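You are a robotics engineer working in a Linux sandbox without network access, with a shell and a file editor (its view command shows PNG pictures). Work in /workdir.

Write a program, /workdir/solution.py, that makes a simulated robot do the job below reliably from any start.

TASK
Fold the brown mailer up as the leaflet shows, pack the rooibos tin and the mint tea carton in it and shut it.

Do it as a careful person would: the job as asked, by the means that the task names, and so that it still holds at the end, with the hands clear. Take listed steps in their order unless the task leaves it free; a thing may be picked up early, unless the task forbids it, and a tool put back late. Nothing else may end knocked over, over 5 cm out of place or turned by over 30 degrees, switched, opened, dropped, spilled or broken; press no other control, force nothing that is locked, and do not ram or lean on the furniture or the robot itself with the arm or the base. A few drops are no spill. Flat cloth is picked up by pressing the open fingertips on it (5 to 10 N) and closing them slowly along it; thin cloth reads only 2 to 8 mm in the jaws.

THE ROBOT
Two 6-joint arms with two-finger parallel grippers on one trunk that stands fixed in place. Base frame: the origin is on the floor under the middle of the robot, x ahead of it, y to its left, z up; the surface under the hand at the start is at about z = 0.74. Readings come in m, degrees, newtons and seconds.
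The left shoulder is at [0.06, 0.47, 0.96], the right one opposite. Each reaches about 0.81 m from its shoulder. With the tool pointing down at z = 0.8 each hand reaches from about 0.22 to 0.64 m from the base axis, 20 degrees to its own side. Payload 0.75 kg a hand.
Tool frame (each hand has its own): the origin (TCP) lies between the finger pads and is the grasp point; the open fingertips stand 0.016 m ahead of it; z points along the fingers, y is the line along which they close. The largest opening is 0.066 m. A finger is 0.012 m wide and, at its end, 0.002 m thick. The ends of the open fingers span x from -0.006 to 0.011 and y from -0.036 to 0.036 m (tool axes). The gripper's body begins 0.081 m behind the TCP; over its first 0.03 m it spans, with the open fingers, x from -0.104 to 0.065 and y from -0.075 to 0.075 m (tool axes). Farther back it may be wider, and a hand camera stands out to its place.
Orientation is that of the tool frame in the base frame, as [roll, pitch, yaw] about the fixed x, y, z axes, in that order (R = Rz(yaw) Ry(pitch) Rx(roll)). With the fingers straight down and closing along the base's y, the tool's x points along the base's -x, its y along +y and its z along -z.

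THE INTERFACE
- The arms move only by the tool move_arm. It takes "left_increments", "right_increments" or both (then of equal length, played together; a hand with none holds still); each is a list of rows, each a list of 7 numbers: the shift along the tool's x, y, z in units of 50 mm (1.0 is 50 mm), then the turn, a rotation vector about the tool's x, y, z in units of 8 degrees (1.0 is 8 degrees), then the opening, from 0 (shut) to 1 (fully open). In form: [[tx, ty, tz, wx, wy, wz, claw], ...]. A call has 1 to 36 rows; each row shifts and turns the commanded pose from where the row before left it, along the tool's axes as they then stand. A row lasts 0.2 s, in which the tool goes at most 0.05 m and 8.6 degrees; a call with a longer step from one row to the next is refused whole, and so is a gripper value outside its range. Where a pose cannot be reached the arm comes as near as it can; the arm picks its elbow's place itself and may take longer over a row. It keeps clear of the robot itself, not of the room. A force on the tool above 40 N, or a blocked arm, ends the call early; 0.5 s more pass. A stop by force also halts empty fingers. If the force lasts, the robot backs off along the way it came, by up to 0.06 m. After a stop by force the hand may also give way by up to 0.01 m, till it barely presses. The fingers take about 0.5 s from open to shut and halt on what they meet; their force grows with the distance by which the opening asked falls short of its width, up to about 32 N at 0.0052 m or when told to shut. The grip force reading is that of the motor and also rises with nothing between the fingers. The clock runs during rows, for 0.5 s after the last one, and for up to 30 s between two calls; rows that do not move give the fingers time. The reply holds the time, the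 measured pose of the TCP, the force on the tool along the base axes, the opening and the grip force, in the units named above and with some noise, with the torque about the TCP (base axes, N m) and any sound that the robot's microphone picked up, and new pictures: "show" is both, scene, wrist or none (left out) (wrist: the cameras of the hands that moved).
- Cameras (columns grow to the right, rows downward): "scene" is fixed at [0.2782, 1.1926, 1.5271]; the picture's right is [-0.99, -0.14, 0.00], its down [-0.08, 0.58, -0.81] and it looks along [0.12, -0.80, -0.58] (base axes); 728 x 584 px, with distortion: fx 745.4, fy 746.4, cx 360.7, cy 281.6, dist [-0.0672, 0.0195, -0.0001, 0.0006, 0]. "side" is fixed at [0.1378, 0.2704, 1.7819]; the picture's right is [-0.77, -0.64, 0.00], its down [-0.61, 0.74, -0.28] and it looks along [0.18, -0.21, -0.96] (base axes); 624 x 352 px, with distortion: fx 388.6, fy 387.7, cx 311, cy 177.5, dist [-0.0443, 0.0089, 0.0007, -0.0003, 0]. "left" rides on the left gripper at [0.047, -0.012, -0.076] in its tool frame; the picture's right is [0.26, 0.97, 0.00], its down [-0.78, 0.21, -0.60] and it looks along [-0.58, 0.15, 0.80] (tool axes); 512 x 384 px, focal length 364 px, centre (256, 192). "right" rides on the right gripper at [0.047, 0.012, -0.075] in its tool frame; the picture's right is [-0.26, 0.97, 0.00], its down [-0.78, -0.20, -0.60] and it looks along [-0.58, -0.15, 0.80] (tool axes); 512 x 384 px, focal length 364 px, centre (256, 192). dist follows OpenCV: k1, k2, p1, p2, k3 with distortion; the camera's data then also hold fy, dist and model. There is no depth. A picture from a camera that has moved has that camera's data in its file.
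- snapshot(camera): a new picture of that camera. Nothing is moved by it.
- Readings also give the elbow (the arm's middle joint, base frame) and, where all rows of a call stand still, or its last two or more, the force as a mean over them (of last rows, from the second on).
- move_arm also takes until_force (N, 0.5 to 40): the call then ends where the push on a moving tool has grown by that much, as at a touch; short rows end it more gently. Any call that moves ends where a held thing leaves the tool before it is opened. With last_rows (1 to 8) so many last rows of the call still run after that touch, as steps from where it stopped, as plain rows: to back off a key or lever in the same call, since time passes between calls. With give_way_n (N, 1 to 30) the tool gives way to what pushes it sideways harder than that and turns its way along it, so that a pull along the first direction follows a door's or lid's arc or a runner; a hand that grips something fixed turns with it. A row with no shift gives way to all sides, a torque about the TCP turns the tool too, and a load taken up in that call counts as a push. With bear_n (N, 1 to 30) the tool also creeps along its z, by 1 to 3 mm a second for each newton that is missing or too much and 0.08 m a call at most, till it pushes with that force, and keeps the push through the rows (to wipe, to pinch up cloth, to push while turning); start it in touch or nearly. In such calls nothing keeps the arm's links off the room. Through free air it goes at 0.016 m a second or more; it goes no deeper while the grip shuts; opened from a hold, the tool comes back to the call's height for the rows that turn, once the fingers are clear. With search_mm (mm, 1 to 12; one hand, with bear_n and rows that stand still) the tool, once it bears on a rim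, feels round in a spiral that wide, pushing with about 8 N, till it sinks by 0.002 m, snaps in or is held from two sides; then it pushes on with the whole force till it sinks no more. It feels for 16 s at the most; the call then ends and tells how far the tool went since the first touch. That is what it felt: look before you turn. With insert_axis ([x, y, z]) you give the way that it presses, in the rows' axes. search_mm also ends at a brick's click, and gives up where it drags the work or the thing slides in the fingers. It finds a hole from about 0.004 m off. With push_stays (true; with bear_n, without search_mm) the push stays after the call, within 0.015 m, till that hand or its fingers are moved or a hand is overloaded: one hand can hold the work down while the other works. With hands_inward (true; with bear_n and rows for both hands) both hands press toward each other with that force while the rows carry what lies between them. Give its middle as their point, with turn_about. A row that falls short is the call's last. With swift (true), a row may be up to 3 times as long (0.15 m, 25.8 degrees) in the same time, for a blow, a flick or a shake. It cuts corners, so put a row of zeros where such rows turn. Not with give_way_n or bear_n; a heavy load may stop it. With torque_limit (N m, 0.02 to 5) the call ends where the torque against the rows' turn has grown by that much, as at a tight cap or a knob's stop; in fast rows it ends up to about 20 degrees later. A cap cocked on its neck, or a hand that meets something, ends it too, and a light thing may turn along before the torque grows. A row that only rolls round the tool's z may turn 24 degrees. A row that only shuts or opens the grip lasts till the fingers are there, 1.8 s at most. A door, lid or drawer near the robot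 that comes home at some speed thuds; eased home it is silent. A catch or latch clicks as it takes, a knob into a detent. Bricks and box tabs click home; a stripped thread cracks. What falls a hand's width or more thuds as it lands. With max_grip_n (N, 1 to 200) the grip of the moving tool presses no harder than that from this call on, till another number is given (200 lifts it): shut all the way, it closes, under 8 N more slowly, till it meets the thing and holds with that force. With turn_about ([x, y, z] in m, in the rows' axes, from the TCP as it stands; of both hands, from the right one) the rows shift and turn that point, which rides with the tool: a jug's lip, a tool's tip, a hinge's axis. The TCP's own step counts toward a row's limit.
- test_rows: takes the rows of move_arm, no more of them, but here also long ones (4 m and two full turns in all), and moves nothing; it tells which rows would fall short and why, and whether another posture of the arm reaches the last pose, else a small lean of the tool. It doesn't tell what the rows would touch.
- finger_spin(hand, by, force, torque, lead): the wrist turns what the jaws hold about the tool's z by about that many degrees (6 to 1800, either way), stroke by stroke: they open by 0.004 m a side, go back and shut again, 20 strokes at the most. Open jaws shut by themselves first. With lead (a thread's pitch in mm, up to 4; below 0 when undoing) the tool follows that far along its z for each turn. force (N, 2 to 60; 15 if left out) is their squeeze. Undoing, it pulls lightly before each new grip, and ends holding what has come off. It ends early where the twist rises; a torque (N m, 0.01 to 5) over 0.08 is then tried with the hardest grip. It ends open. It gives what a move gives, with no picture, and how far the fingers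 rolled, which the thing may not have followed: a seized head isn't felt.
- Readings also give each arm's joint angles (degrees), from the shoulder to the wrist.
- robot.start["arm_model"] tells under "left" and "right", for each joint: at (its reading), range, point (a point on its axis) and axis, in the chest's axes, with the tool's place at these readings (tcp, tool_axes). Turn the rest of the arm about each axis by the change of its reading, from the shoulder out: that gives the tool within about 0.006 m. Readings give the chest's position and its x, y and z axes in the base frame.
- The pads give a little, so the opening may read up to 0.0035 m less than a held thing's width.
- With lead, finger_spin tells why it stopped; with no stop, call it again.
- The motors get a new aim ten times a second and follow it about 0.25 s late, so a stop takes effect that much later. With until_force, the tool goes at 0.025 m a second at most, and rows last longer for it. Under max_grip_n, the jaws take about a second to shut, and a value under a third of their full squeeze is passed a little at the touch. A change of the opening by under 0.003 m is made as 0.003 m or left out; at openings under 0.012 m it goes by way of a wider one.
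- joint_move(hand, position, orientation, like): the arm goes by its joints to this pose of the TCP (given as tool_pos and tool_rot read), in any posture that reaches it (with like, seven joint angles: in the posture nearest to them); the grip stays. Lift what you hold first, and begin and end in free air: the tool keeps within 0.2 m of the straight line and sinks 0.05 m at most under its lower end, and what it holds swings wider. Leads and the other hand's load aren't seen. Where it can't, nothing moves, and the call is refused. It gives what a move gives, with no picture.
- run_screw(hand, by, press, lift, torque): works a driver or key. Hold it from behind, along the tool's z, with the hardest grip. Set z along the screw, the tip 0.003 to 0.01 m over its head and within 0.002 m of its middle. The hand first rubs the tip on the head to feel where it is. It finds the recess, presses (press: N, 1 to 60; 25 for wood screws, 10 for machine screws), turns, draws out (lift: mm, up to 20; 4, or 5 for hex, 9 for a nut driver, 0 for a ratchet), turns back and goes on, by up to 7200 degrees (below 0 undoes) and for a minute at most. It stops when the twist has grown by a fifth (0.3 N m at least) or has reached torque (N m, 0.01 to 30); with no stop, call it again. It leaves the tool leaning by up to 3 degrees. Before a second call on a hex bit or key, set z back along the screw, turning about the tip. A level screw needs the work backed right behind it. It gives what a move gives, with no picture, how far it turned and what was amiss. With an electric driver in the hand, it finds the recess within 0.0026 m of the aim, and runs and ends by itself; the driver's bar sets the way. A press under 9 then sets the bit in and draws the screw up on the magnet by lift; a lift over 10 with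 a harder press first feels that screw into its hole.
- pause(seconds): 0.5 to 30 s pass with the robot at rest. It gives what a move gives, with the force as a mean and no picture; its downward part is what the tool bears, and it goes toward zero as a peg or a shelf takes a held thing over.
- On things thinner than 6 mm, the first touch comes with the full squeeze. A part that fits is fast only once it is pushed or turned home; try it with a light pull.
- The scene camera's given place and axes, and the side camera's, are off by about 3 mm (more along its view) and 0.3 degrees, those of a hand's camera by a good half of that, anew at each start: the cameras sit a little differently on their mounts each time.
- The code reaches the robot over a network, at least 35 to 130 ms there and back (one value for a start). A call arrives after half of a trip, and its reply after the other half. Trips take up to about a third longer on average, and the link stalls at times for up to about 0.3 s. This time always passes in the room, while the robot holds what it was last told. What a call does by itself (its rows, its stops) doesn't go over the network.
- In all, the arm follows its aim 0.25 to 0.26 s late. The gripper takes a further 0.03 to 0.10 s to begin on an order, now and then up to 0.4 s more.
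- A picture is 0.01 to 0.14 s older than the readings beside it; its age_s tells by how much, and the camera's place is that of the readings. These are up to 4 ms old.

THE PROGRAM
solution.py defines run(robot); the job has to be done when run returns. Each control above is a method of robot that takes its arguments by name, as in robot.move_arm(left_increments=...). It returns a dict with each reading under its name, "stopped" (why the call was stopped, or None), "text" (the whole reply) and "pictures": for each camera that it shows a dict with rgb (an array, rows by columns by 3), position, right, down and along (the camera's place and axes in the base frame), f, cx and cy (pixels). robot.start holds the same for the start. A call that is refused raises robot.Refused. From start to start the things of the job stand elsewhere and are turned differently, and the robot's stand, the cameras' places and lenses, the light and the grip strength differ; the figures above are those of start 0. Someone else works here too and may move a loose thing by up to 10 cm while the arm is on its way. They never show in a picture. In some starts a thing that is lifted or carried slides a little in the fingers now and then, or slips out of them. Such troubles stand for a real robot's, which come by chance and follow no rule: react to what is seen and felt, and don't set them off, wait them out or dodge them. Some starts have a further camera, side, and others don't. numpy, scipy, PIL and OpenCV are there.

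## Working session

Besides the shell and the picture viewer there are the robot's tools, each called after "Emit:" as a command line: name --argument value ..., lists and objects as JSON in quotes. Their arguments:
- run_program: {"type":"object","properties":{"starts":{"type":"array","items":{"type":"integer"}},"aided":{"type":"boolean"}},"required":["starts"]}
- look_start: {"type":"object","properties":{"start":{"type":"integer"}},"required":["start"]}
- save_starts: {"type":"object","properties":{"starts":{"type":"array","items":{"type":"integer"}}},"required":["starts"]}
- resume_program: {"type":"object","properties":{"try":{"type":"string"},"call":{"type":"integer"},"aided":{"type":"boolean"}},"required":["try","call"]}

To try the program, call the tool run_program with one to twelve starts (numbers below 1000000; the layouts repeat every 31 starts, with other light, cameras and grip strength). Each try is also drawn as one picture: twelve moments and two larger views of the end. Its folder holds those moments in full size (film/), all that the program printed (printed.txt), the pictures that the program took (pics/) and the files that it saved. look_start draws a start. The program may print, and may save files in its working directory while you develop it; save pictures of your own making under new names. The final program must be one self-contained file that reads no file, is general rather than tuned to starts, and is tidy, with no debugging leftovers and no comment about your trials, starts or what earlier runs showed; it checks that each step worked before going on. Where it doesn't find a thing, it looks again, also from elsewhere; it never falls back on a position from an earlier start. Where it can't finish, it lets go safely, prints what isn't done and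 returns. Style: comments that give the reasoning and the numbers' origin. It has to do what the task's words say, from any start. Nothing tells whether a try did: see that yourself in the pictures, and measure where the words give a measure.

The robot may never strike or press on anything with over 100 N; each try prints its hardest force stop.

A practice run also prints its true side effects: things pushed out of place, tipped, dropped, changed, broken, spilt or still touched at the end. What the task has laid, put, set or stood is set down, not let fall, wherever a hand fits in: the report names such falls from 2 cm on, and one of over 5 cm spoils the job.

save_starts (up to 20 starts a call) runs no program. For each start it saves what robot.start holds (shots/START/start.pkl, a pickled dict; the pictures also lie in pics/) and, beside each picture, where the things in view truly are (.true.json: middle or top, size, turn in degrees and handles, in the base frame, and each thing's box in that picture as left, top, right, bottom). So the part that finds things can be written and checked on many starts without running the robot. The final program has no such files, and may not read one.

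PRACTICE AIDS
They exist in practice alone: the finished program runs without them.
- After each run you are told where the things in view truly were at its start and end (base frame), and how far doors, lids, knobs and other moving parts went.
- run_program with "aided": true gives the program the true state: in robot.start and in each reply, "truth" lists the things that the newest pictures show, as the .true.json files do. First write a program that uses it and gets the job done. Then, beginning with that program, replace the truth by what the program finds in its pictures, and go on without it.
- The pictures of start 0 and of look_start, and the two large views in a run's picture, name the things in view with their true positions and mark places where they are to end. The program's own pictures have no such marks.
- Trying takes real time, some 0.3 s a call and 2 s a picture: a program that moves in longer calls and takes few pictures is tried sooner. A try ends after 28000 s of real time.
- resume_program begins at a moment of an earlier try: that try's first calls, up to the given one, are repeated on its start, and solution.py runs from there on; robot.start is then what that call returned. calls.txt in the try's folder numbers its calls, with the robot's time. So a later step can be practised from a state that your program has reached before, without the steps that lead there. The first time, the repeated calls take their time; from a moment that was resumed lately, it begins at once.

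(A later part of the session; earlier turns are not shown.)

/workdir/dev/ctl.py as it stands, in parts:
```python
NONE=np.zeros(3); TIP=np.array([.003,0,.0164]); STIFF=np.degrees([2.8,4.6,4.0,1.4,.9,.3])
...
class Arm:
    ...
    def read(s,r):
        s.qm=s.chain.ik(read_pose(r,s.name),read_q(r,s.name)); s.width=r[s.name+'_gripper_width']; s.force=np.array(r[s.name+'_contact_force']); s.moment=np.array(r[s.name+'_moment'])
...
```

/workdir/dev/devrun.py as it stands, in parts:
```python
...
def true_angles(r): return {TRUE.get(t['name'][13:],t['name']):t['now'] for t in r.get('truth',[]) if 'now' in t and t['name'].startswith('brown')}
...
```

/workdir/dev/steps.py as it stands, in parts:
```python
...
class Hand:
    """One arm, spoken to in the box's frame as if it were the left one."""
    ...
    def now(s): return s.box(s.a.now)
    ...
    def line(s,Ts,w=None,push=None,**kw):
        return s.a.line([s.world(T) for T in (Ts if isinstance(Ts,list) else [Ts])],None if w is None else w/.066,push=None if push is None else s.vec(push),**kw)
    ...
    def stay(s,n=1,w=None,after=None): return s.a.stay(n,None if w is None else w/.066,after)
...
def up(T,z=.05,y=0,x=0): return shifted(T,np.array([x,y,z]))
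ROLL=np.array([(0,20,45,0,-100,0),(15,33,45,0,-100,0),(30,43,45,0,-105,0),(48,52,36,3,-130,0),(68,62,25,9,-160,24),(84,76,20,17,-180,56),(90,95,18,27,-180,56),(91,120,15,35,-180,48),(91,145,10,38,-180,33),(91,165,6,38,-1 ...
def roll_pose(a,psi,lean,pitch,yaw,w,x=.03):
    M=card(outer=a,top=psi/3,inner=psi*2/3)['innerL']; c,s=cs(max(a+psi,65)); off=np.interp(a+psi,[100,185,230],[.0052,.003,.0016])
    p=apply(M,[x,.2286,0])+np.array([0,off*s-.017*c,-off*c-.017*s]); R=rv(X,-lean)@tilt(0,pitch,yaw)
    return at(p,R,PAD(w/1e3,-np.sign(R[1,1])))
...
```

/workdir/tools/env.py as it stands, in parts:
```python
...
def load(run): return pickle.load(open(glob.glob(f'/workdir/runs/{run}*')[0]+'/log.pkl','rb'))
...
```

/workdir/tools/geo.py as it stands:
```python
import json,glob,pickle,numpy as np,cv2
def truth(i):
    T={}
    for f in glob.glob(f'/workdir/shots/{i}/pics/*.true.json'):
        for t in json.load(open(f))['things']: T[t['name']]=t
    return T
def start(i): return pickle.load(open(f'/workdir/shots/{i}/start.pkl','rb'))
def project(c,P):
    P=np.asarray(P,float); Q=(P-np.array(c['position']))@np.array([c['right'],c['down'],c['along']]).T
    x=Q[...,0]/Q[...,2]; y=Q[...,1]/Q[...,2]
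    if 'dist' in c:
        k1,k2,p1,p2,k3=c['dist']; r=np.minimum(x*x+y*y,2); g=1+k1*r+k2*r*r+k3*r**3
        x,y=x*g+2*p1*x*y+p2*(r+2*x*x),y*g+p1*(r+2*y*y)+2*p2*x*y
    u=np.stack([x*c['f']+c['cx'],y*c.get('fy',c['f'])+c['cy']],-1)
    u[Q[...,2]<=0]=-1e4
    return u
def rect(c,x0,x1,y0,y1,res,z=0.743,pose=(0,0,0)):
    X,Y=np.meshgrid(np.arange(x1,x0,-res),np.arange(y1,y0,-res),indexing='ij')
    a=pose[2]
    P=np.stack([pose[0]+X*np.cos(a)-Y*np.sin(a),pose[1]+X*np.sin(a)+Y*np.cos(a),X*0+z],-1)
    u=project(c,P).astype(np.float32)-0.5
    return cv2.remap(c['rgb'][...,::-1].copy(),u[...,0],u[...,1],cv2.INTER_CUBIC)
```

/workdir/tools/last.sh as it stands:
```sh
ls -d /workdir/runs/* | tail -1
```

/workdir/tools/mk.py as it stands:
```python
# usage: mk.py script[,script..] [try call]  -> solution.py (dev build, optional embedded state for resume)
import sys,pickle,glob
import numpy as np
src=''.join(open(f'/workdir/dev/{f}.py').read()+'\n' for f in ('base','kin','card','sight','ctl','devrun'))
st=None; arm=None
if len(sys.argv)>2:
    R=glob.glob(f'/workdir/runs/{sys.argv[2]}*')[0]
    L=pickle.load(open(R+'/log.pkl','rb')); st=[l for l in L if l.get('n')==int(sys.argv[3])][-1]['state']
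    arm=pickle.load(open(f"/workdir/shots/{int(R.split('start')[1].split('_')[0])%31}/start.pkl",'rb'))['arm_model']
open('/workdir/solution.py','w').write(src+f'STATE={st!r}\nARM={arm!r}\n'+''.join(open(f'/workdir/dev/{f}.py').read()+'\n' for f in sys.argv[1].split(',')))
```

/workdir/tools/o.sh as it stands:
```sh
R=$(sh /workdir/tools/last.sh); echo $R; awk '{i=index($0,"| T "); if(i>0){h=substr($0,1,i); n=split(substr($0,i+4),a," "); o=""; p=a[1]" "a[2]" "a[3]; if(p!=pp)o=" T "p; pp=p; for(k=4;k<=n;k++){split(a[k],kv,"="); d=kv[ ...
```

Emit:
resume_program --try "039_start18" --call 103 --aided true

```text
start 18: the program ran to its end; ended at 328 s after 9 calls; force stops 0; side effects: mailer is still touched; picture: runs/041_start18/film.png
truly, at the start (base frame, m): brown mailer middle [0.304, -0.007, 0.741], turned -88.0 degrees; rooibos tin middle [0.378, 0.31, 0.749], turned -57.0 degrees; brown mailer inside top [0.308, -0.006, 0.743], turned -88.0 degrees; mint tea carton middle [0.396, -0.294, 0.749], turned 32.0 degrees; brown mailer right back ear middle [0.396, -0.123, 0.741], turned to 0.0 degrees (shut 90.0, open 0.0); brown mailer right wall top middle [0.311, -0.171, 0.741], turned to 0.0 degrees (shut 90.0, open 0.0); brown mailer right inner wall middle [0.312, -0.206, 0.741], turned to 0.0 degrees (shut 90.0, open 0.0); brown mailer right outer wall middle [0.31, -0.137, 0.741], turned to -0.0 degrees (shut 90.0, open 0.0); brown mailer right lid wing middle [0.483, -0.11, 0.741], turned to 0.0 degrees (shut 90.0, open 0.0); brown mailer right front ear middle [0.223, -0.13, 0.741], turned to -0.0 degrees (shut 90.0, open 0.0); brown mailer left inner wall middle [0.296, 0.192, 0.741], turned to 0.0 degrees (shut 90.0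, open 0.0); brown mailer back wall middle [0.392, -0.003, 0.741], turned to -0.0 degrees (shut 90.0, open 0.0); brown mailer left wall top middle [0.298, 0.158, 0.741], turned to 0.0 degrees (shut 90.0, open 0.0); brown mailer left back ear middle [0.386, 0.117, 0.741], turned to 0.0 degrees (shut 90.0, open 0.0); brown mailer left outer wall middle [0.299, 0.123, 0.741], turned to -0.0 degrees (shut 90.0, open 0.0); brown mailer lid middle [0.479, 0.0, 0.741], turned to -0.0 degrees (shut 90.0, open 0.0)
truly, at the end (base frame, m): brown mailer middle [0.406, 0.002, 0.741], turned -92.0 degrees; rooibos tin middle [0.378, 0.31, 0.749], turned -57.0 degrees; brown mailer inside top [0.41, 0.002, 0.743], turned -92.0 degrees; mint tea carton middle [0.396, -0.294, 0.749], turned 32.0 degrees; brown mailer right inner wall middle [0.403, -0.107, 0.808], turned to 73.8 degrees (shut 90.0, open 0.0); brown mailer left front ear middle [0.373, 0.094, 0.774], turned to 98.4 degrees (shut 90.0, open 0.0); brown mailer left back ear middle [0.445, 0.092, 0.775], turned to 98.3 degrees (shut 90.0, open 0.0); brown mailer right wall top middle [0.402, -0.136, 0.794], turned to 35.3 degrees (shut 90.0, open 0.0); brown mailer front wall middle [0.346, 0.003, 0.773], turned to 83.5 degrees (shut 90.0, open 0.0); brown mailer right front ear middle [0.368, -0.092, 0.774], turned to 89.4 degrees (shut 90.0, open 0.0); brown mailer left outer wall middle [0.41, 0.132, 0.742], turned to 0.3 degrees (shut 90.0, open 0.0); brown mailer back wall middle [0.467, 0.0, 0.773], turned to 81.6 degrees (shut 90.0, open 0.0); brown mailer right outer wall middle [0.403, -0.116, 0.766], turned to 51.3 degrees (shut 90.0, open 0.0); brown mailer right back ear middle [0.439, -0.095, 0.775],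 turned to 87.5 degrees (shut 90.0, open 0.0); brown mailer right lid wing middle [0.477, -0.111, 0.859], turned to 0.1 degrees (shut 90.0, open 0.0); brown mailer lid middle [0.48, 0.0, 0.858], turned to -0.3 degrees (shut 90.0, open 0.0)
truly, parts that move: brown mailer right back ear turns from 90 (shut) to 0 (open) degrees: 0 at the start, 0 to 89.9 on the way, 87.5 at the end; brown mailer right wall top turns from 90 (shut) to 0 (open) degrees: 0 at the start, 0 to 63.2 on the way, 35.3 at the end; brown mailer right inner wall turns from 90 (shut) to 0 (open) degrees: 0 at the start, 0 to 120.2 on the way, 73.8 at the end; brown mailer right outer wall turns from 90 (shut) to 0 (open) degrees: -0 at the start, -0 to 90.4 on the way, 51.3 at the end; brown mailer right lid wing turns from 90 (shut) to 0 (open) degrees: 0 at the start, 0 to 0.1 on the way, 0.1 at the end; brown mailer right front ear turns from 90 (shut) to 0 (open) degrees: -0 at the start, -0 to 89.9 on the way, 89.4 at the end; brown mailer left inner wall turns from 90 (shut) to 0 (open) degrees: 0 at the start, 0 to 0 on the way, 0 at the end; brown mailer back wall turns from 90 (shut) to 0 (open) degrees: -0 at the start, -0 to 81.6 on the way, 81.6 at the end
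```

```bash
cd /workdir && sh tools/o.sh
```

```text
/workdir/runs/041_start18
#104 full r 15 -93 38 e -3 2 -1 F 7 11 -1 w9 | T 406 2 -1 back=81 bearL=98 bearR=90 fearL=98 fearR=90 front=84 innerR=120 outerR=90 topR=60
#105 ease r 15 -93 38 e -3 2 -1 F 6 12 0 w9 | T 406 2 -2
#106 down18 r 15 -93 38 e -3 2 0 F 0 6 21 w9 |
    18.5 [-0.26 -0.17 -0.22]
#107 down22 r 15 -93 38 e -3 2 0 F 0 5 22 w9 |
    18.4 [-0.06 -0.27  0.11]
#108 down26 r 15 -93 37 e -3 2 -1 F 2 7 24 w9 | innerR=118 topR=62
    18.2 [-0.33 -0.47 -0.07]
   CLOSE down28: hands 8
#109 down28 r 15 -93 37 e -3 2 0 F 1 9 27 w9 |
    19.3 [-0.28 -0.2  -0.3 ]
   CLOSE down30: hands 8
#110 down30 r 15 -93 37 e -3 2 0 F 4 10 27 w9 |
    18.8 [-0.27 -0.26 -0.25]
   CLOSE unload: hands 7
#111 unload r 14 -93 37 e 0 0 0 F 2 2 -7 w9 |
   CLOSE off: hands 7
#112 off r -23 -93 107 e 3 0 0 F 6 8 -6 w30 | bearR=88 innerR=74 outerR=51 topR=35
```

```bash
cd /workdir && python3 - <<'E'
import pickle,glob
for run in ('041',):
  for l in pickle.load(open(glob.glob(f'runs/{run}*')[0]+'/log.pkl','rb')):
    r=l['r']
    print(run,l['n'],l['tag'],r['clock'],r['right_grasp_force'],r['right_gripper_width'],r['left_grasp_force'])
E
tail -12 runs/041_start18/calls.txt | cut -c1-330; grep -n "ease\|max_grip" runs/038_start18/calls.txt | cut -c1-330
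```

```text
041 104 full 315.8 18.9 0.0087 26.2
041 105 ease 317.1 18.4 0.0087 25.9
041 106 down18 318.5 18.5 0.0087 25.6
041 107 down22 319.8 18.4 0.0087 25.9
041 108 down26 321.1 18.2 0.0087 26.0
041 109 down28 322.3 19.3 0.0087 25.6
041 110 down30 323.6 18.8 0.0087 26.1
041 111 unload 325.4 19.3 0.0087 26.0
041 112 off 327.5 0.1 0.0298 25.6
101 310.9 s move_arm
102 312.7 s move_arm
103 314.6 s move_arm
104 315.8 s move_arm
105 317.1 s move_arm
106 318.5 s move_arm
107 319.8 s move_arm
108 321.1 s move_arm
109 322.3 s move_arm
110 323.6 s move_arm
111 325.4 s move_arm
112 327.5 s move_arm
```

```bash
cd /workdir && cat > dev/e24.py <<'E'
def job(b):
    L,R=Hand(b,'left'),Hand(b,'right'); H=R; rows=None
    for t in np.arange(8,10,.25)+.25:
        k=[np.interp(t,np.arange(len(ROLL)),c) for c in ROLL.T]; rows=H.line(roll_pose(*k),k[5]/1e3,after=rows,v=.008)
    H.run(H.stay(4,0,after=rows),'roll10'); T=H.aim
    H.run(H.stay(3),'ease',max_grip_n=6);  print('   ',b.r['right_grasp_force'],H.a.moment)
    for f in (18,22,26,28,30):
        N=up(T,H.now[2,3]-T[2,3]); H.run(H.stay(2,after=H.line(N,push=-f*Z)),f'down{f}'); print('   ',b.r['right_grasp_force'],H.a.moment)
    H.run(H.line(H.now,push=NONE),'unload')
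    H.run(H.line(up(H.aim,.07,0,-.04),after=H.stay(3,.03)),'off',max_grip_n=200)
E
python3 tools/mk.py steps,e24 039 100
```

```text
(no output)
```

Emit:
resume_program --try "039_start18" --call 100 --aided true

```text
start 18: the program ran to its end; ended at 324 s after 9 calls; force stops 0; side effects: mailer is still touched; picture: runs/042_start18/film.png
truly, at the start (base frame, m): brown mailer middle [0.304, -0.007, 0.741], turned -88.0 degrees; rooibos tin middle [0.378, 0.31, 0.749], turned -57.0 degrees; brown mailer inside top [0.308, -0.006, 0.743], turned -88.0 degrees; mint tea carton middle [0.396, -0.294, 0.749], turned 32.0 degrees; brown mailer right back ear middle [0.396, -0.123, 0.741], turned to 0.0 degrees (shut 90.0, open 0.0); brown mailer right wall top middle [0.311, -0.171, 0.741], turned to 0.0 degrees (shut 90.0, open 0.0); brown mailer right inner wall middle [0.312, -0.206, 0.741], turned to 0.0 degrees (shut 90.0, open 0.0); brown mailer right outer wall middle [0.31, -0.137, 0.741], turned to -0.0 degrees (shut 90.0, open 0.0); brown mailer right lid wing middle [0.483, -0.11, 0.741], turned to 0.0 degrees (shut 90.0, open 0.0); brown mailer right front ear middle [0.223, -0.13, 0.741], turned to -0.0 degrees (shut 90.0, open 0.0); brown mailer left inner wall middle [0.296, 0.192, 0.741], turned to 0.0 degrees (shut 90.0, open 0.0); brown mailer back wall middle [0.392, -0.003, 0.741], turned to -0.0 degrees (shut 90.0, open 0.0); brown mailer left wall top middle [0.298, 0.158, 0.741], turned to 0.0 degrees (shut 90.0, open 0.0); brown mailer left back ear middle [0.386, 0.117, 0.741], turned to 0.0 degrees (shut 90.0, open 0.0); brown mailer left outer wall middle [0.299, 0.123, 0.741], turned to -0.0 degrees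 (shut 90.0, open 0.0); brown mailer lid middle [0.479, 0.0, 0.741], turned to -0.0 degrees (shut 90.0, open 0.0)
truly, at the end (base frame, m): brown mailer middle [0.406, 0.002, 0.741], turned -92.0 degrees; rooibos tin middle [0.378, 0.31, 0.749], turned -57.0 degrees; brown mailer inside top [0.41, 0.002, 0.743], turned -92.0 degrees; mint tea carton middle [0.396, -0.294, 0.749], turned 32.0 degrees; brown mailer right inner wall middle [0.403, -0.108, 0.809], turned to 72.2 degrees (shut 90.0, open 0.0); brown mailer left front ear middle [0.373, 0.094, 0.774], turned to 98.4 degrees (shut 90.0, open 0.0); brown mailer left back ear middle [0.445, 0.092, 0.775], turned to 98.3 degrees (shut 90.0, open 0.0); brown mailer right wall top middle [0.402, -0.136, 0.794], turned to 34.8 degrees (shut 90.0, open 0.0); brown mailer front wall middle [0.346, 0.003, 0.773], turned to 83.5 degrees (shut 90.0, open 0.0); brown mailer right front ear middle [0.369, -0.092, 0.774], turned to 89.4 degrees (shut 90.0, open 0.0); brown mailer left outer wall middle [0.41, 0.132, 0.742], turned to 0.4 degrees (shut 90.0, open 0.0); brown mailer back wall middle [0.467, 0.0, 0.773], turned to 81.5 degrees (shut 90.0, open 0.0); brown mailer right outer wall middle [0.403, -0.116, 0.766], turned to 51.2 degrees (shut 90.0, open 0.0); brown mailer right lid wing middle [0.477, -0.11, 0.858], turned to 0.1 degrees (shut 90.0, open 0.0); brown mailer right back ear middle [0.44, -0.095, 0.775], turned to 87.6 degrees (shut 90.0, open 0.0); brown mailer lid middle [0.48, 0.0, 0.858], turned to -0.3 degrees (shut 90.0, open 0.0)
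truly, parts that move: brown mailer right back ear turns from 90 (shut) to 0 (open) degrees: 0 at the start, 0 to 99.2 on the way, 87.6 at the end; brown mailer right wall top turns from 90 (shut) to 0 (open) degrees: 0 at the start, 0 to 62 on the way, 34.8 at the end; brown mailer right inner wall turns from 90 (shut) to 0 (open) degrees: 0 at the start, 0 to 129.9 on the way, 72.2 at the end; brown mailer right outer wall turns from 90 (shut) to 0 (open) degrees: -0 at the start, -0 to 91.7 on the way, 51.2 at the end; brown mailer right lid wing turns from 90 (shut) to 0 (open) degrees: 0 at the start, 0 to 0.2 on the way, 0.1 at the end; brown mailer right front ear turns from 90 (shut) to 0 (open) degrees: -0 at the start, -0 to 104.3 on the way, 89.4 at the end; brown mailer left inner wall turns from 90 (shut) to 0 (open) degrees: 0 at the start, 0 to 0 on the way, 0 at the end; brown mailer back wall turns from 90 (shut) to 0 (open) degrees: -0 at the start, -0 to 81.5 on the way, 81.5 at the end
```

```bash
cd /workdir && sh tools/o.sh
```

```text
/workdir/runs/042_start18
   CLOSE roll10: hands 6
#101 roll10 r 21 -90 43 e 3 5 8 F -4 -6 8 w8 | T 409 3 0 back=81 bearL=98 bearR=90 fearL=98 fearR=90 front=84 innerR=122 outerR=90 topR=57
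#102 ease r 21 -91 42 e 3 4 7 F 2 8 11 w8 | innerR=120 topR=59
    21.1 [-0.47 -0.08 -0.18]
   CLOSE down18: hands 8
#103 down18 r 16 -93 42 e -1 2 0 F 11 18 1 w8 | T 407 2 -1
    21.5 [-0.42 -0.38 -0.14]
#104 down22 r 16 -93 42 e -1 2 0 F 4 11 21 w8 | T 406 2 -1
    21.7 [-0.37 -0.46 -0.17]
#105 down26 r 16 -93 42 e -2 2 0 F 7 13 24 w8 | topR=61
    22.3 [-0.35 -0.15 -0.28]
#106 down28 r 16 -93 42 e -2 2 0 F 5 8 26 w8 | innerR=118
    22.3 [-0.19 -0.34 -0.02]
#107 down30 r 16 -93 42 e -2 2 0 F 6 12 27 w9 |
    21.7 [-0.36 -0.48 -0.16]
#108 unload r 16 -93 42 e 0 0 0 F 4 7 -8 w9 |
#109 off r -23 -93 112 e 1 0 0 F 5 8 -7 w30 | T 406 2 -2 bearR=88 innerR=72 outerR=51 topR=35
```

```bash
cd /workdir && cat > dev/e24.py <<'E'
def job(b):
    L,R=Hand(b,'left'),Hand(b,'right'); H=R; rows=None
    for t in np.arange(8,10,.25)+.25:
        k=[np.interp(t,np.arange(len(ROLL)),c) for c in ROLL.T]; rows=H.line(roll_pose(*k),max(k[5],8.4)/1e3 if t!=9.75 else .012,after=rows,v=.008)
    H.run(H.stay(3,after=rows),'roll10'); T=H.aim; print('   ',b.r['right_grasp_force'],H.a.moment)
    for f in (18,22,26,28,30):
        N=up(T,H.now[2,3]-T[2,3],-.004); H.run(H.stay(2,after=H.line(N,push=-f*Z)),f'down{f}'); print('   ',b.r['right_grasp_force'],H.a.moment)
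    H.run(H.line(H.now,push=NONE),'unload')
    H.run(H.line(up(H.aim,.07,0,-.04),after=H.stay(3,.03)),'off',max_grip_n=200)
E
python3 tools/mk.py steps,e24 039 100
```

```text
(no output)
```

Emit:
resume_program --try "039_start18" --call 100 --aided true

```text
start 18: the program ran to its end; ended at 317 s after 5 calls; force stops 1, the hardest at 40 N; side effects: mailer is still touched; mailer right side is still touched; mailer right inner is still touched; mailer right roll is still touched; picture: runs/043_start18/film.png
truly, at the start (base frame, m): brown mailer middle [0.304, -0.007, 0.741], turned -88.0 degrees; rooibos tin middle [0.378, 0.31, 0.749], turned -57.0 degrees; brown mailer inside top [0.308, -0.006, 0.743], turned -88.0 degrees; mint tea carton middle [0.396, -0.294, 0.749], turned 32.0 degrees; brown mailer right back ear middle [0.396, -0.123, 0.741], turned to 0.0 degrees (shut 90.0, open 0.0); brown mailer right wall top middle [0.311, -0.171, 0.741], turned to 0.0 degrees (shut 90.0, open 0.0); brown mailer right inner wall middle [0.312, -0.206, 0.741], turned to 0.0 degrees (shut 90.0, open 0.0); brown mailer right outer wall middle [0.31, -0.137, 0.741], turned to -0.0 degrees (shut 90.0, open 0.0); brown mailer right lid wing middle [0.483, -0.11, 0.741], turned to 0.0 degrees (shut 90.0, open 0.0); brown mailer right front ear middle [0.223, -0.13, 0.741], turned to -0.0 degrees (shut 90.0, open 0.0); brown mailer left inner wall middle [0.296, 0.192, 0.741], turned to 0.0 degrees (shut 90.0, open 0.0); brown mailer back wall middle [0.392, -0.003, 0.741], turned to -0.0 degrees (shut 90.0, open 0.0); brown mailer left wall top middle [0.298, 0.158, 0.741], turned to 0.0 degrees (shut 90.0, open 0.0); brown mailer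 left back ear middle [0.386, 0.117, 0.741], turned to 0.0 degrees (shut 90.0, open 0.0); brown mailer left outer wall middle [0.299, 0.123, 0.741], turned to -0.0 degrees (shut 90.0, open 0.0); brown mailer lid middle [0.479, 0.0, 0.741], turned to -0.0 degrees (shut 90.0, open 0.0)
truly, at the end (base frame, m): brown mailer middle [0.408, 0.003, 0.741], turned -90.0 degrees; rooibos tin middle [0.378, 0.31, 0.749], turned -57.0 degrees; brown mailer inside top [0.412, 0.003, 0.743], turned -90.0 degrees; mint tea carton middle [0.396, -0.294, 0.749], turned 32.0 degrees; brown mailer right outer wall middle [0.407, -0.095, 0.773], turned to 90.4 degrees (shut 90.0, open 0.0); brown mailer right inner wall middle [0.407, -0.089, 0.776], turned to 114.9 degrees (shut 90.0, open 0.0); brown mailer right back ear middle [0.443, -0.092, 0.775], turned to 90.0 degrees (shut 90.0, open 0.0); brown mailer right wall top middle [0.407, -0.092, 0.806], turned to 64.9 degrees (shut 90.0, open 0.0); brown mailer left front ear middle [0.374, 0.095, 0.774], turned to 98.4 degrees (shut 90.0, open 0.0); brown mailer left back ear middle [0.445, 0.094, 0.775], turned to 98.3 degrees (shut 90.0, open 0.0); brown mailer front wall middle [0.348, 0.004, 0.773], turned to 83.5 degrees (shut 90.0, open 0.0); brown mailer left outer wall middle [0.409, 0.133, 0.742], turned to 0.4 degrees (shut 90.0, open 0.0); brown mailer back wall middle [0.469, 0.003, 0.773], turned to 81.8 degrees (shut 90.0, open 0.0); brown mailer right lid wing middle [0.481, -0.108, 0.859], turned to 0.1 degrees (shut 90.0, open 0.0); brown mailer lid middle [0.482, 0.002, 0.858], turned to -0.3 degrees (shut 90.0, open 0.0); brown mailer left lid wing middle [0.482, 0.113, 0.859], turned to 2.8 degrees (shut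 90.0, open 0.0)
truly, parts that move: brown mailer right back ear turns from 90 (shut) to 0 (open) degrees: 0 at the start, 0 to 90 on the way, 90 at the end; brown mailer right wall top turns from 90 (shut) to 0 (open) degrees: 0 at the start, 0 to 65 on the way, 64.9 at the end; brown mailer right inner wall turns from 90 (shut) to 0 (open) degrees: 0 at the start, 0 to 129.9 on the way, 114.9 at the end; brown mailer right outer wall turns from 90 (shut) to 0 (open) degrees: -0 at the start, -0 to 90.4 on the way, 90.4 at the end; brown mailer right lid wing turns from 90 (shut) to 0 (open) degrees: 0 at the start, 0 to 0.1 on the way, 0.1 at the end; brown mailer right front ear turns from 90 (shut) to 0 (open) degrees: -0 at the start, -0 to 90.7 on the way, 89.9 at the end; brown mailer left inner wall turns from 90 (shut) to 0 (open) degrees: 0 at the start, 0 to 0 on the way, 0 at the end; brown mailer back wall turns from 90 (shut) to 0 (open) degrees: -0 at the start, -0 to 81.8 on the way, 81.8 at the end
```

```bash
cd /workdir && sh tools/o.sh
```

```text
/workdir/runs/043_start18
   CLOSE roll10: hands 6
#101 roll10 r 21 -90 43 e 4 5 8 F -2 -2 8 w10 | T 409 3 0 back=81 bearL=98 bearR=90 fearL=98 fearR=90 front=84 innerR=123 outerR=90 topR=53
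    12.6 [0.05 0.09 0.11]
   CLOSE down18: hands 5
#102 down18 r 19 -91 42 e 1 0 -1 F 7 5 2 w9 | T 408 3 -1 innerR=120 topR=59
    6.0 [-0.01 -0.12  0.18]
   CLOSE down22: hands 5
#103 down22 r 12 -91 30 e -6 0 -12 F 6 9 11 w10 | wingL=3
    7.8 [ 0.04 -0.05  0.01]
   CLOSE down26: hands 6
#104 down26 r 9 -91 19 e -8 0 -11 F -6 -6 23 w9 | topR=61
    6.0 [0.19 0.86 0.35]
   CLOSE down28: hands 7
#105 down28 r 10 -91 19 e -7 0 0 F -5 -6 5 w9 stopped in row 3 (right hand): the force on the tool passed |   ODD {'stops so far': '1, the hardest at 40 N', 'stopped in row 3 (right hand)': 'the force
T 408 3 0 back=82 bearL=98 bearR=90 fearL=98 front=84 innerR=115 outerR=90 topR=65 wingL=3
EXC Failed('stopped: stopped in row 3 (right hand): the force on the tool passed its limit at 40 N (the readings are from after the stop); the commanded pose is now the measured one') ['job:582', 'run
```

```bash
cd /workdir
python3 - <<'E'
import pickle,glob
exec(open('tools/env.py').read())
for run in ('035','036','037','038','039','040','041','042','043'):
  o=[]
  for l in load(run):
    A=true_angles(l['r'])
    if A.get('topR',0)+A.get('innerR',0)>176: o.append((A.get('back'),A.get('front'),A['topR']))
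  print(run,sorted(set(o),key=lambda t:t[2]))
E
cat dev/e16.py dev/e18.py dev/e19.py; for r in 026 027 029; do cat runs/${r}_start18/out.txt | cut -c1-170; done
```

```text
035 []
036 []
037 [(80.8, 83.2, 54.3), (81.0, 83.2, 58.8)]
038 [(81.2, 83.2, 60.5), (81.7, 83.2, 60.9), (None, 83.2, 61.0), (None, 83.2, 61.4), (None, 83.2, 61.5), (None, 83.2, 61.6), (81.7, 83.2, 61.6), (None, 83.2, 62.1), (81.7, 83.2, 62.2)]
039 [(81.0, 83.5, 59.4), (81.1, 83.5, 60.2), (81.2, 83.5, 60.8), (81.3, 83.5, 61.5), (81.4, 83.5, 61.6)]
040 [(81.1, 83.5, 59.6), (81.2, 83.5, 60.1), (81.2, 83.5, 60.6), (81.3, 83.5, 61.3), (81.4, 83.5, 62.1), (81.5, 83.5, 63.0), (81.6, 83.5, 63.2)]
041 [(81.1, 83.5, 59.6), (81.1, 83.5, 59.7), (81.2, 83.5, 60.2), (81.3, 83.5, 60.7), (81.4, 83.5, 61.5), (81.5, 83.5, 62.2), (81.5, 83.5, 63.0), (81.6, 83.5, 63.2)]
042 [(80.9, 83.5, 56.6), (81.0, 83.5, 59.0), (81.1, 83.5, 59.5), (81.1, 83.6, 60.2), (81.2, 83.6, 60.6), (81.3, 83.6, 61.2), (81.5, 83.5, 61.9), (81.4, 83.6, 62.0)]
043 [(80.8, 83.5, 53.4), (81.0, 83.5, 59.0), (81.1, 83.5, 59.9), (81.3, 83.5, 60.9), (81.7, 83.5, 65.0)]
def job(b):
    L,R=Hand(b,'left'),Hand(b,'right'); edge=(.186,.1413)
    hold=at([.17,.03,.003],tilt(-90,12,90),TIP)
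    b.run(left=L.swing(pry_pose(edge,90,1,.03),.066),right=R.swing(shifted(hold,Z*.05),0),show='both',tag='over')
    press(R,hold)
    pry(L,edge,90,1,.0543,52)
    hold=at([-.01,0,.003],tilt(0,0,180),TIP); T=lid_grip(0,.095,.165,0,35,.066,-.008)
    b.run(left=L.swing(shifted(T,np.array([-.02,.03,.08])),after=L.line(shifted(L.aim,np.array([-.04,.04,.05])))),right=R.swing(shifted(hold,Z*.04),.066,after=R.line([R.aim,shifted(R.aim,np.array([-.02,.02,.06]))],push=NONE)),tag='turn',show='both')
    b.W.loosen(); b.W.expect(8,wingL=28); b.look()
    press(R,hold)
    L.run(L.line([T],v=.015),'behind')
    L.run(L.line([lid_grip(0,.09,.125,0,35,.066,-.005),lid_grip(0,.086,.102,0,35,.066,-.005)],v=.008),'under')
    K=np.array([(0,.086,.102,0,35,.066),(15,.084,.087,15,33,.066),(30,.084,.08,22,24,.05),(45,.084,.079,25,14,.03),(60,.084,.079,25,6,.016),(80,.084,.079,25,0,.014)])
    P=lambda a:[np.interp(a,K[:,0],K[:,i]) for i in range(6)]
    for a0,a1 in ((3,15),(18,30),(33,45),(48,60),(63,80)):
        rows=None
        for a in np.arange(a0,a1+1,3): rows=L.line(lid_grip(*P(a)),P(a)[5],after=rows,v=.008,push=L.box(L.world(card(back=a)['back']))[:3,2]*np.interp(a,[0,20,40,80],[0,1.8,1.8,3.5]))
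        L.run(rows,f'a{a1}')
WATCH=pose([0,.25,.12],tilt(-90,25,-90))
def bend(a):
    N=.42*np.radians(.45*a)/.084; c,s=cs(a); P=min(12,N*s/max(-c,1e-3))
    return N*np.array([-s,0,c])-P*np.array([c,0,s])
def job(b):
    L,R=Hand(b,'left'),Hand(b,'right')
    G=lambda a,w=THICK,y=.079:lid_grip(a,.084,y,25+3*max(a-110,0)/36,np.interp(a,[110,130,146],[0,-8,-18]),w)
    L.run(L.line(G(84,.014),push=bend(84)*X),'up'); L.run(L.stay(2,0,after=L.line(G(84),0)),'grasp')
    L.run(L.line(G(86),push=bend(86)),'down')
    R.run(R.swing(WATCH,after=R.line([R.aim,shifted(R.aim,Z*.03),shifted(R.aim,np.array([-.01,.22,.08]))],push=NONE)),'leave')
    for A in ((90,95,100,105,110),(115,120,125,130),(134,138,142,146)):
        L.run(L.line([G(a) for a in A],push=[bend(a) for a in A]),f'a{A[-1]}')
    L.run(L.stay(25),'wait')
    A=np.arange(140,89,-10); L.run(L.line([G(a) for a in A],push=[bend(a)*max(.3,(a-88)/58) for a in A]),'back')
    L.run(L.stay(2,.04,after=L.line(L.aim,push=NONE)),'open')
    L.run(L.line(L.aim@pose([0,0,-.08])),'out')
    b.run(left=L.swing(WATCH),right=R.stay(1),tag='watch',show='both')
def job(b):
    L,R=Hand(b,'left'),Hand(b,'right'); see(b,back=85,wingL=3,lid=0)
    hold=at([.022,.04,.003],tilt(0,14,180),TIP); mid=at([-.022,0,.003],tilt(0,0,-90),TIP)
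    R.run(R.line(shifted(mid,Z*.03),after=R.line(shifted(mid,np.array([0,.12,.08])),v=.04)),'over')
    drag(R,mid,pose([.43,0,TABLE]))
    edge=(-.119,.07)
    R.run(R.line([R.aim,shifted(mid,np.array([-.06,.08,.08])),shifted(hold,np.array([-.05,.04,.08])),shifted(hold,Z*.04-X*.01)],push=NONE,turn=7.5),'over'); L.run(L.line(pry_pose(edge,180,1,.05),after=L.swing(shifted(pry_pose(edge,180,1,.08),Y*.12))),'over'); see(b)
    press(R,hold,25)
    pry(L,edge,180,1,.0625,55,9)
    def P(a,r=.048): return at(apply(card(front=a)['front'],[-.0565-r,.07,-THICK/2]),tilt(0,np.interp(a,[30,90],[35,42]),0),[-.0017,0,.0164]),.012
    def F(a): c,s=cs(a); N=.42*np.radians(max(.45*a,15))/.048; return N*np.array([s,0,c])+np.interp(a,[70,125,150],[0,.7,.5])*N*np.array([c,0,-s])
    L.run(L.line([P(12,.066)[0],P(14,.052)[0],P(28)[0]],v=.012,after=L.swing(shifted(P(12,.066)[0],np.array([0,.03,.06])),.012,after=L.line(shifted(L.aim,np.array([0,.03,.03]))))),'under')
    for A in ((36,44,52,60),(68,76,84,92),(100,108,116,124),0,(130,136,142,148,152)):
        if not A: R.run(R.line([R.aim,shifted(R.aim,Z*.07),shifted(R.aim,np.array([0,.2,.09]))],push=NONE),'leave'); continue
        rows=None
        for a in A: rows=L.line(*P(a),push=F(a),after=rows)
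        L.run(rows,f'a{a}')
    L.run(L.stay(25),'wait'); rows=None
    for a in (140,128,116,104,92,80,65): rows=L.line(P(a)[0],push=F(a)*max(0,a-90)/62,after=rows)
    L.run(rows,'back'); L.run(L.line(shifted(L.aim,np.array([0,.02,.08]))),'up')
    watch(b,L,R,front=88,back=84)
#7 over l 193 114 52 e 4 -2 1 F -9 6 1 w66 | #7 over r 170 -34 72 e 0 2 3 F -3 -2 2 w0 | T 304 -7 2 
#8 press r 169 -37 18 e -1 0 -1 F 2 3 21 w0 | T 304 -7 2 
#9 pry l 189 87 62 e 0 -3 -1 F -11 14 6 w66 | T 305 -7 2 wingL=51
#10 free l 190 124 64 e 1 -1 1 F 11 -9 -3 w66 | T 305 -7 2 wingL=24
#12 turn l 129 189 125 e 0 -1 0 F 6 -2 -5 w66 | #12 turn r -12 -2 59 e 1 -2 0 F 6 11 -5 w66 | T 304 -7 1 wingL=24
    look [(497, 566), (52, 55), (312, 355)] [304.   -6.8   1.5]
#13 press r -12 -2 19 e 1 -2 -1 F 5 7 26 w66 | T 304 -7 1 wingL=24
#14 behind l 149 158 44 e 1 -1 0 F -8 3 4 w66 | T 304 -7 1 wingL=24
#15 under l 141 96 41 e 2 -1 -1 F -7 5 5 w66 | T 304 -7 1 wingL=26
#16 a15 l 134 88 52 e 5 5 -5 F -1 6 -8 w66 | T 304 -7 1 back=8 lid=2 wingL=36
#17 a30 l 124 91 64 e 6 6 -5 F 11 -1 -10 w51 | T 304 -7 1 back=23 lid=5 wingL=28
#18 a45 l 111 94 74 e 5 3 -2 F 10 0 -10 w30 | T 304 -7 1 back=41 lid=5 wingL=25
#19 a60 l 97 96 82 e 3 2 0 F 9 -4 -9 w16 | T 304 -7 1 back=57 lid=4 wingL=25
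#20 a80 l 70 95 90 e 1 0 1 F 7 0 -6 w15 | T 304 -7 1 back=77 lid=3 wingL=19
#21 up l 58 95 90 e -2 0 0 F 10 -3 -7 w13 | T 304 -7 1 back=85 lid=2 wingL=16
#22 grasp l 65 93 89 e -1 -2 0 F -2 5 5 w2 | T 304 -7 1 back=84 wingL=5
#23 down l 61 93 90 e -1 -2 0 F 11 -8 4 w2 | T 304 -7 1 back=86 wingL=5
#24 leave r 0 -250 120 e 0 0 0 F 8 5 -3 w66 | T 303 -6 1 back=86 wingL=5
#25 a110 l 26 95 85 e 0 0 0 F 3 -6 8 w2 | T 302 -6 1 back=108 lid=3 wingL=4
#26 a130 l 2 99 65 e 0 3 -6 F -1 0 13 w3 | T 306 -3 -3 back=136 lid=-4 wingL=-5
#27 a146 l -5 98 58 e 9 4 3 F 6 1 3 w4 | T 305 -3 -3 back=140 bearL=-6 lid=7 wingL=-14
#28 wait l -8 98 57 e 6 4 1 F 4 -1 2 w4 | T 303 -3 -3 back=142 bearL=-12 lid=6 wingL=-14
#29 back l 58 93 89 e 2 -2 0 F -4 1 10 w2 | T 310 -9 -2 TILT3 back=98 lid=-6 outerL=2 wingL=5
#30 open l 60 95 88 e 3 0 -2 F -6 2 4 w40 | T 311 -9 -1 back=84 wingL=3
#31 out l 58 166 123 e 2 -2 -1 F 6 -3 -8 w40 | T 308 -6 1 wingL=3
#32 watch l 2 250 119 e 2 0 -1 F 8 -4 -4 w40 | #32 watch r 2 -249 120 e 2 1 0 F -4 -2 1 w66 | T 308 -6 1 wingL=3
    look [(367, 434), (225, 360)] [308.1  -8.2   1.3]
    est back=80 lid=3 wingL=3
#33 over r -20 2 51 e 2 -1 1 F -5 -11 1 w66 | T 308 -6 1 back=81 wingL=3
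#34 press r -21 2 19 e 1 -1 -1 F 2 5 18 w66 | T 308 -6 1 back=81 wingL=3
#35 drag r 101 9 19 e 1 0 -1 F -14 -12 12 w66 | 
#36 over r 6 -40 60 e 1 0 2 F -9 -11 0 w66 | T 421 2 1 back=75
#37 over l -92 73 70 e 2 0 0 F -4 8 1 w40 | T 421 2 1 back=75
    look [(80, 96)] [418.6  -2.1   0.5]
    est back=80 lid=3 wingL=3
#38 press r 17 -42 18 e 2 -2 0 F 12 17 27 w66 | T 421 2 1 back=75
#39 pry l -64 74 66 e 0 1 -4 F -10 4 -1 w66 | T 424 0 -1 back=75 front=46
#40 free l -96 72 70 e 3 -1 0 F 6 -11 -4 w66 | T 423 0 -1 back=75 front=20
   CLOSE under: left stand 0
#41 under l -115 69 34 e -5 -1 -1 F -10 5 -4 w11 | T 423 0 -1 back=75 front=29
#42 a60 l -90 68 59 e 3 -2 5 F -6 2 -4 w12 | T 423 0 -1 back=75 front=63
#43 a92 l -62 74 60 e 6 4 -1 F -8 7 3 w12 | T 423 -1 -1 back=75 front=94
   CLOSE a124: hands 5
#44 a124 l -41 73 46 e 2 3 -7 F -7 6 6 w12 | T 423 -1 -1 back=75 front=125 wingL=3
   CLOSE leave: hands 5
#45 leave r 16 -239 108 e 1 1 0 F 8 6 -3 w66 | T 424 -1 -1 back=74 front=127 wingL=3
#46 a152 l -26 69 38 e 1 -1 2 F -9 9 21 w11 | T 432 -4 -1 back=74 fearL=-5 fearR=-5 front=140 wingL=3
#47 wait l -24 69 37 e 3 -1 1 F -6 6 17 w11 | T 432 -5 -1 back=74 fearL=-14 fearR=-14 front=143 wingL=3
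#48 back l -87 70 55 e 3 0 -1 F 4 -9 -5 w12 | T 439 -3 -3 back=74 front=84
#49 up l -87 91 136 e 2 1 0 F 3 -9 -4 w12 | T 439 -3 -3 front=84 wingL=3
#50 watch l 2 249 120 e 2 -1 0 F 10 -4 -3 w66 | #50 watch r 0 -250 120 e 0 0 0 F 8 3 -5 w66 | T 439 -3 -3 wingL=3
    look [(357, 443), (238, 382)] [438.1  -4.8  -3.5]
    est front=84 back=73 lid=3 wingL=3
```

```bash
cd /workdir && cat dev/e20.py; cut -c1-150 runs/032_start18/out.txt | head -20; cat tools/dry.py
```

```text
def job(b):
    L,R=Hand(b,'left'),Hand(b,'right')
    P=ear_poses(b,'front')
    L.run(L.swing(up(P(*SWEEP[0]),.03),.05),'over')
    fold_ear(L,'front')
    P=ear_poses(b,'back'); L.run(L.line([up(P(*SWEEP[0]),.03,.02)]),'over')
    fold_ear(L,'back')
    L.run(L.swing(WATCH,.066),'watch')
#56 over l -100 178 61 e 1 0 -2 F 2 0 3 w50 | T 409 -1 -1 back=73 front=83
#57 behind l -93 151 26 e 6 3 -2 F -5 11 7 w50 | T 409 -1 -1 back=73 fearL=3 front=83
#58 sweep l -57 137 29 e 0 0 -3 F -6 5 4 w50 | T 409 -1 -1 back=73 fearL=48 front=85
#59 sweep l -44 91 49 e 4 0 -1 F -5 5 4 w50 | T 409 -1 -1 back=73 fearL=112 front=79 wingL=3
#60 pinch l -60 91 49 e 1 0 -1 F 6 -5 -3 w5 | T 408 -1 -1 back=73 fearL=172 front=86 wingL=3
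#61 out l -56 175 60 e 1 -1 1 F 7 -5 -8 w60 | T 408 -1 -1 back=73 fearL=99 front=83
#62 over l 105 196 63 e 0 -1 0 F -9 2 4 w60 | T 408 -1 -1 back=73 fearL=99 front=83 wingL=3
#63 behind l 105 147 28 e 3 -1 0 F -8 5 4 w50 | T 408 -1 -1 back=73 fearL=99 front=83 wingL=3
#64 sweep l 62 139 31 e 2 0 -1 F 10 -4 -8 w50 | T 408 -1 -1 back=84 bearL=38 fearL=99 front=83 wingL=3
#65 sweep l 57 95 46 e 2 0 0 F -9 5 6 w50 | T 408 -1 -1 back=72 bearL=116 fearL=99 front=83 wingL=3
#66 pinch l 67 93 47 e -1 -2 0 F -14 7 8 w8 | T 409 -2 -1 back=74 bearL=172 fearL=99 front=83 wingL=3
#67 out l 67 176 59 e 2 -2 1 F 9 -2 -8 w60 | T 409 -2 -1 back=72 bearL=98 fearL=99 front=83 wingL=3
#68 watch l 1 249 119 e 1 -1 -1 F 6 -2 -2 w66 | T 409 -2 -1 back=72 bearL=98 fearL=99 front=83
# dry run of solution.py against a perfect fake robot: catches reach / clearance / syntax errors. usage: dry.py try call
import sys,pickle,glob,numpy as np,os
os.chdir('/workdir/tmp'); G={}; exec(open('/workdir/solution.py').read(),G)
L=pickle.load(open(glob.glob(f'/workdir/runs/{sys.argv[1]}*')[0]+'/log.pkl','rb')); r0=[l for l in L if l.get('n')==int(sys.argv[2])][-1]['r']
Bot=G['Bot']
def run(s,left=None,right=None,tag='',**kw):
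    plans={h:list(p) for h,p in (('left',left),('right',right)) if p}; n=max(map(len,plans.values())); s.check(plans,n,tag)
    for h,p in plans.items():
        a=s.arm[h]; Q=np.degrees([x[0] for x in p]); jump=np.abs(np.diff(np.vstack([np.degrees(a.q),Q]),axis=0)).max(); a.poses(p); a.qm=a.q.copy(); a.width=max(a.grip*.066,.002)
        print(tag,h[0],len(p),'rows q',Q[-1].round().astype(int),'min|q5| %.0f jump %.0f'%(np.abs(Q[:,4]).min(),jump))
    return s.r
Bot.run=run; Bot.look=lambda s,*a,**k:None; Bot.note=lambda s:None; Bot.settle=lambda s,*a,**k:None
class R: start=r0
G['job'](Bot(R))
```

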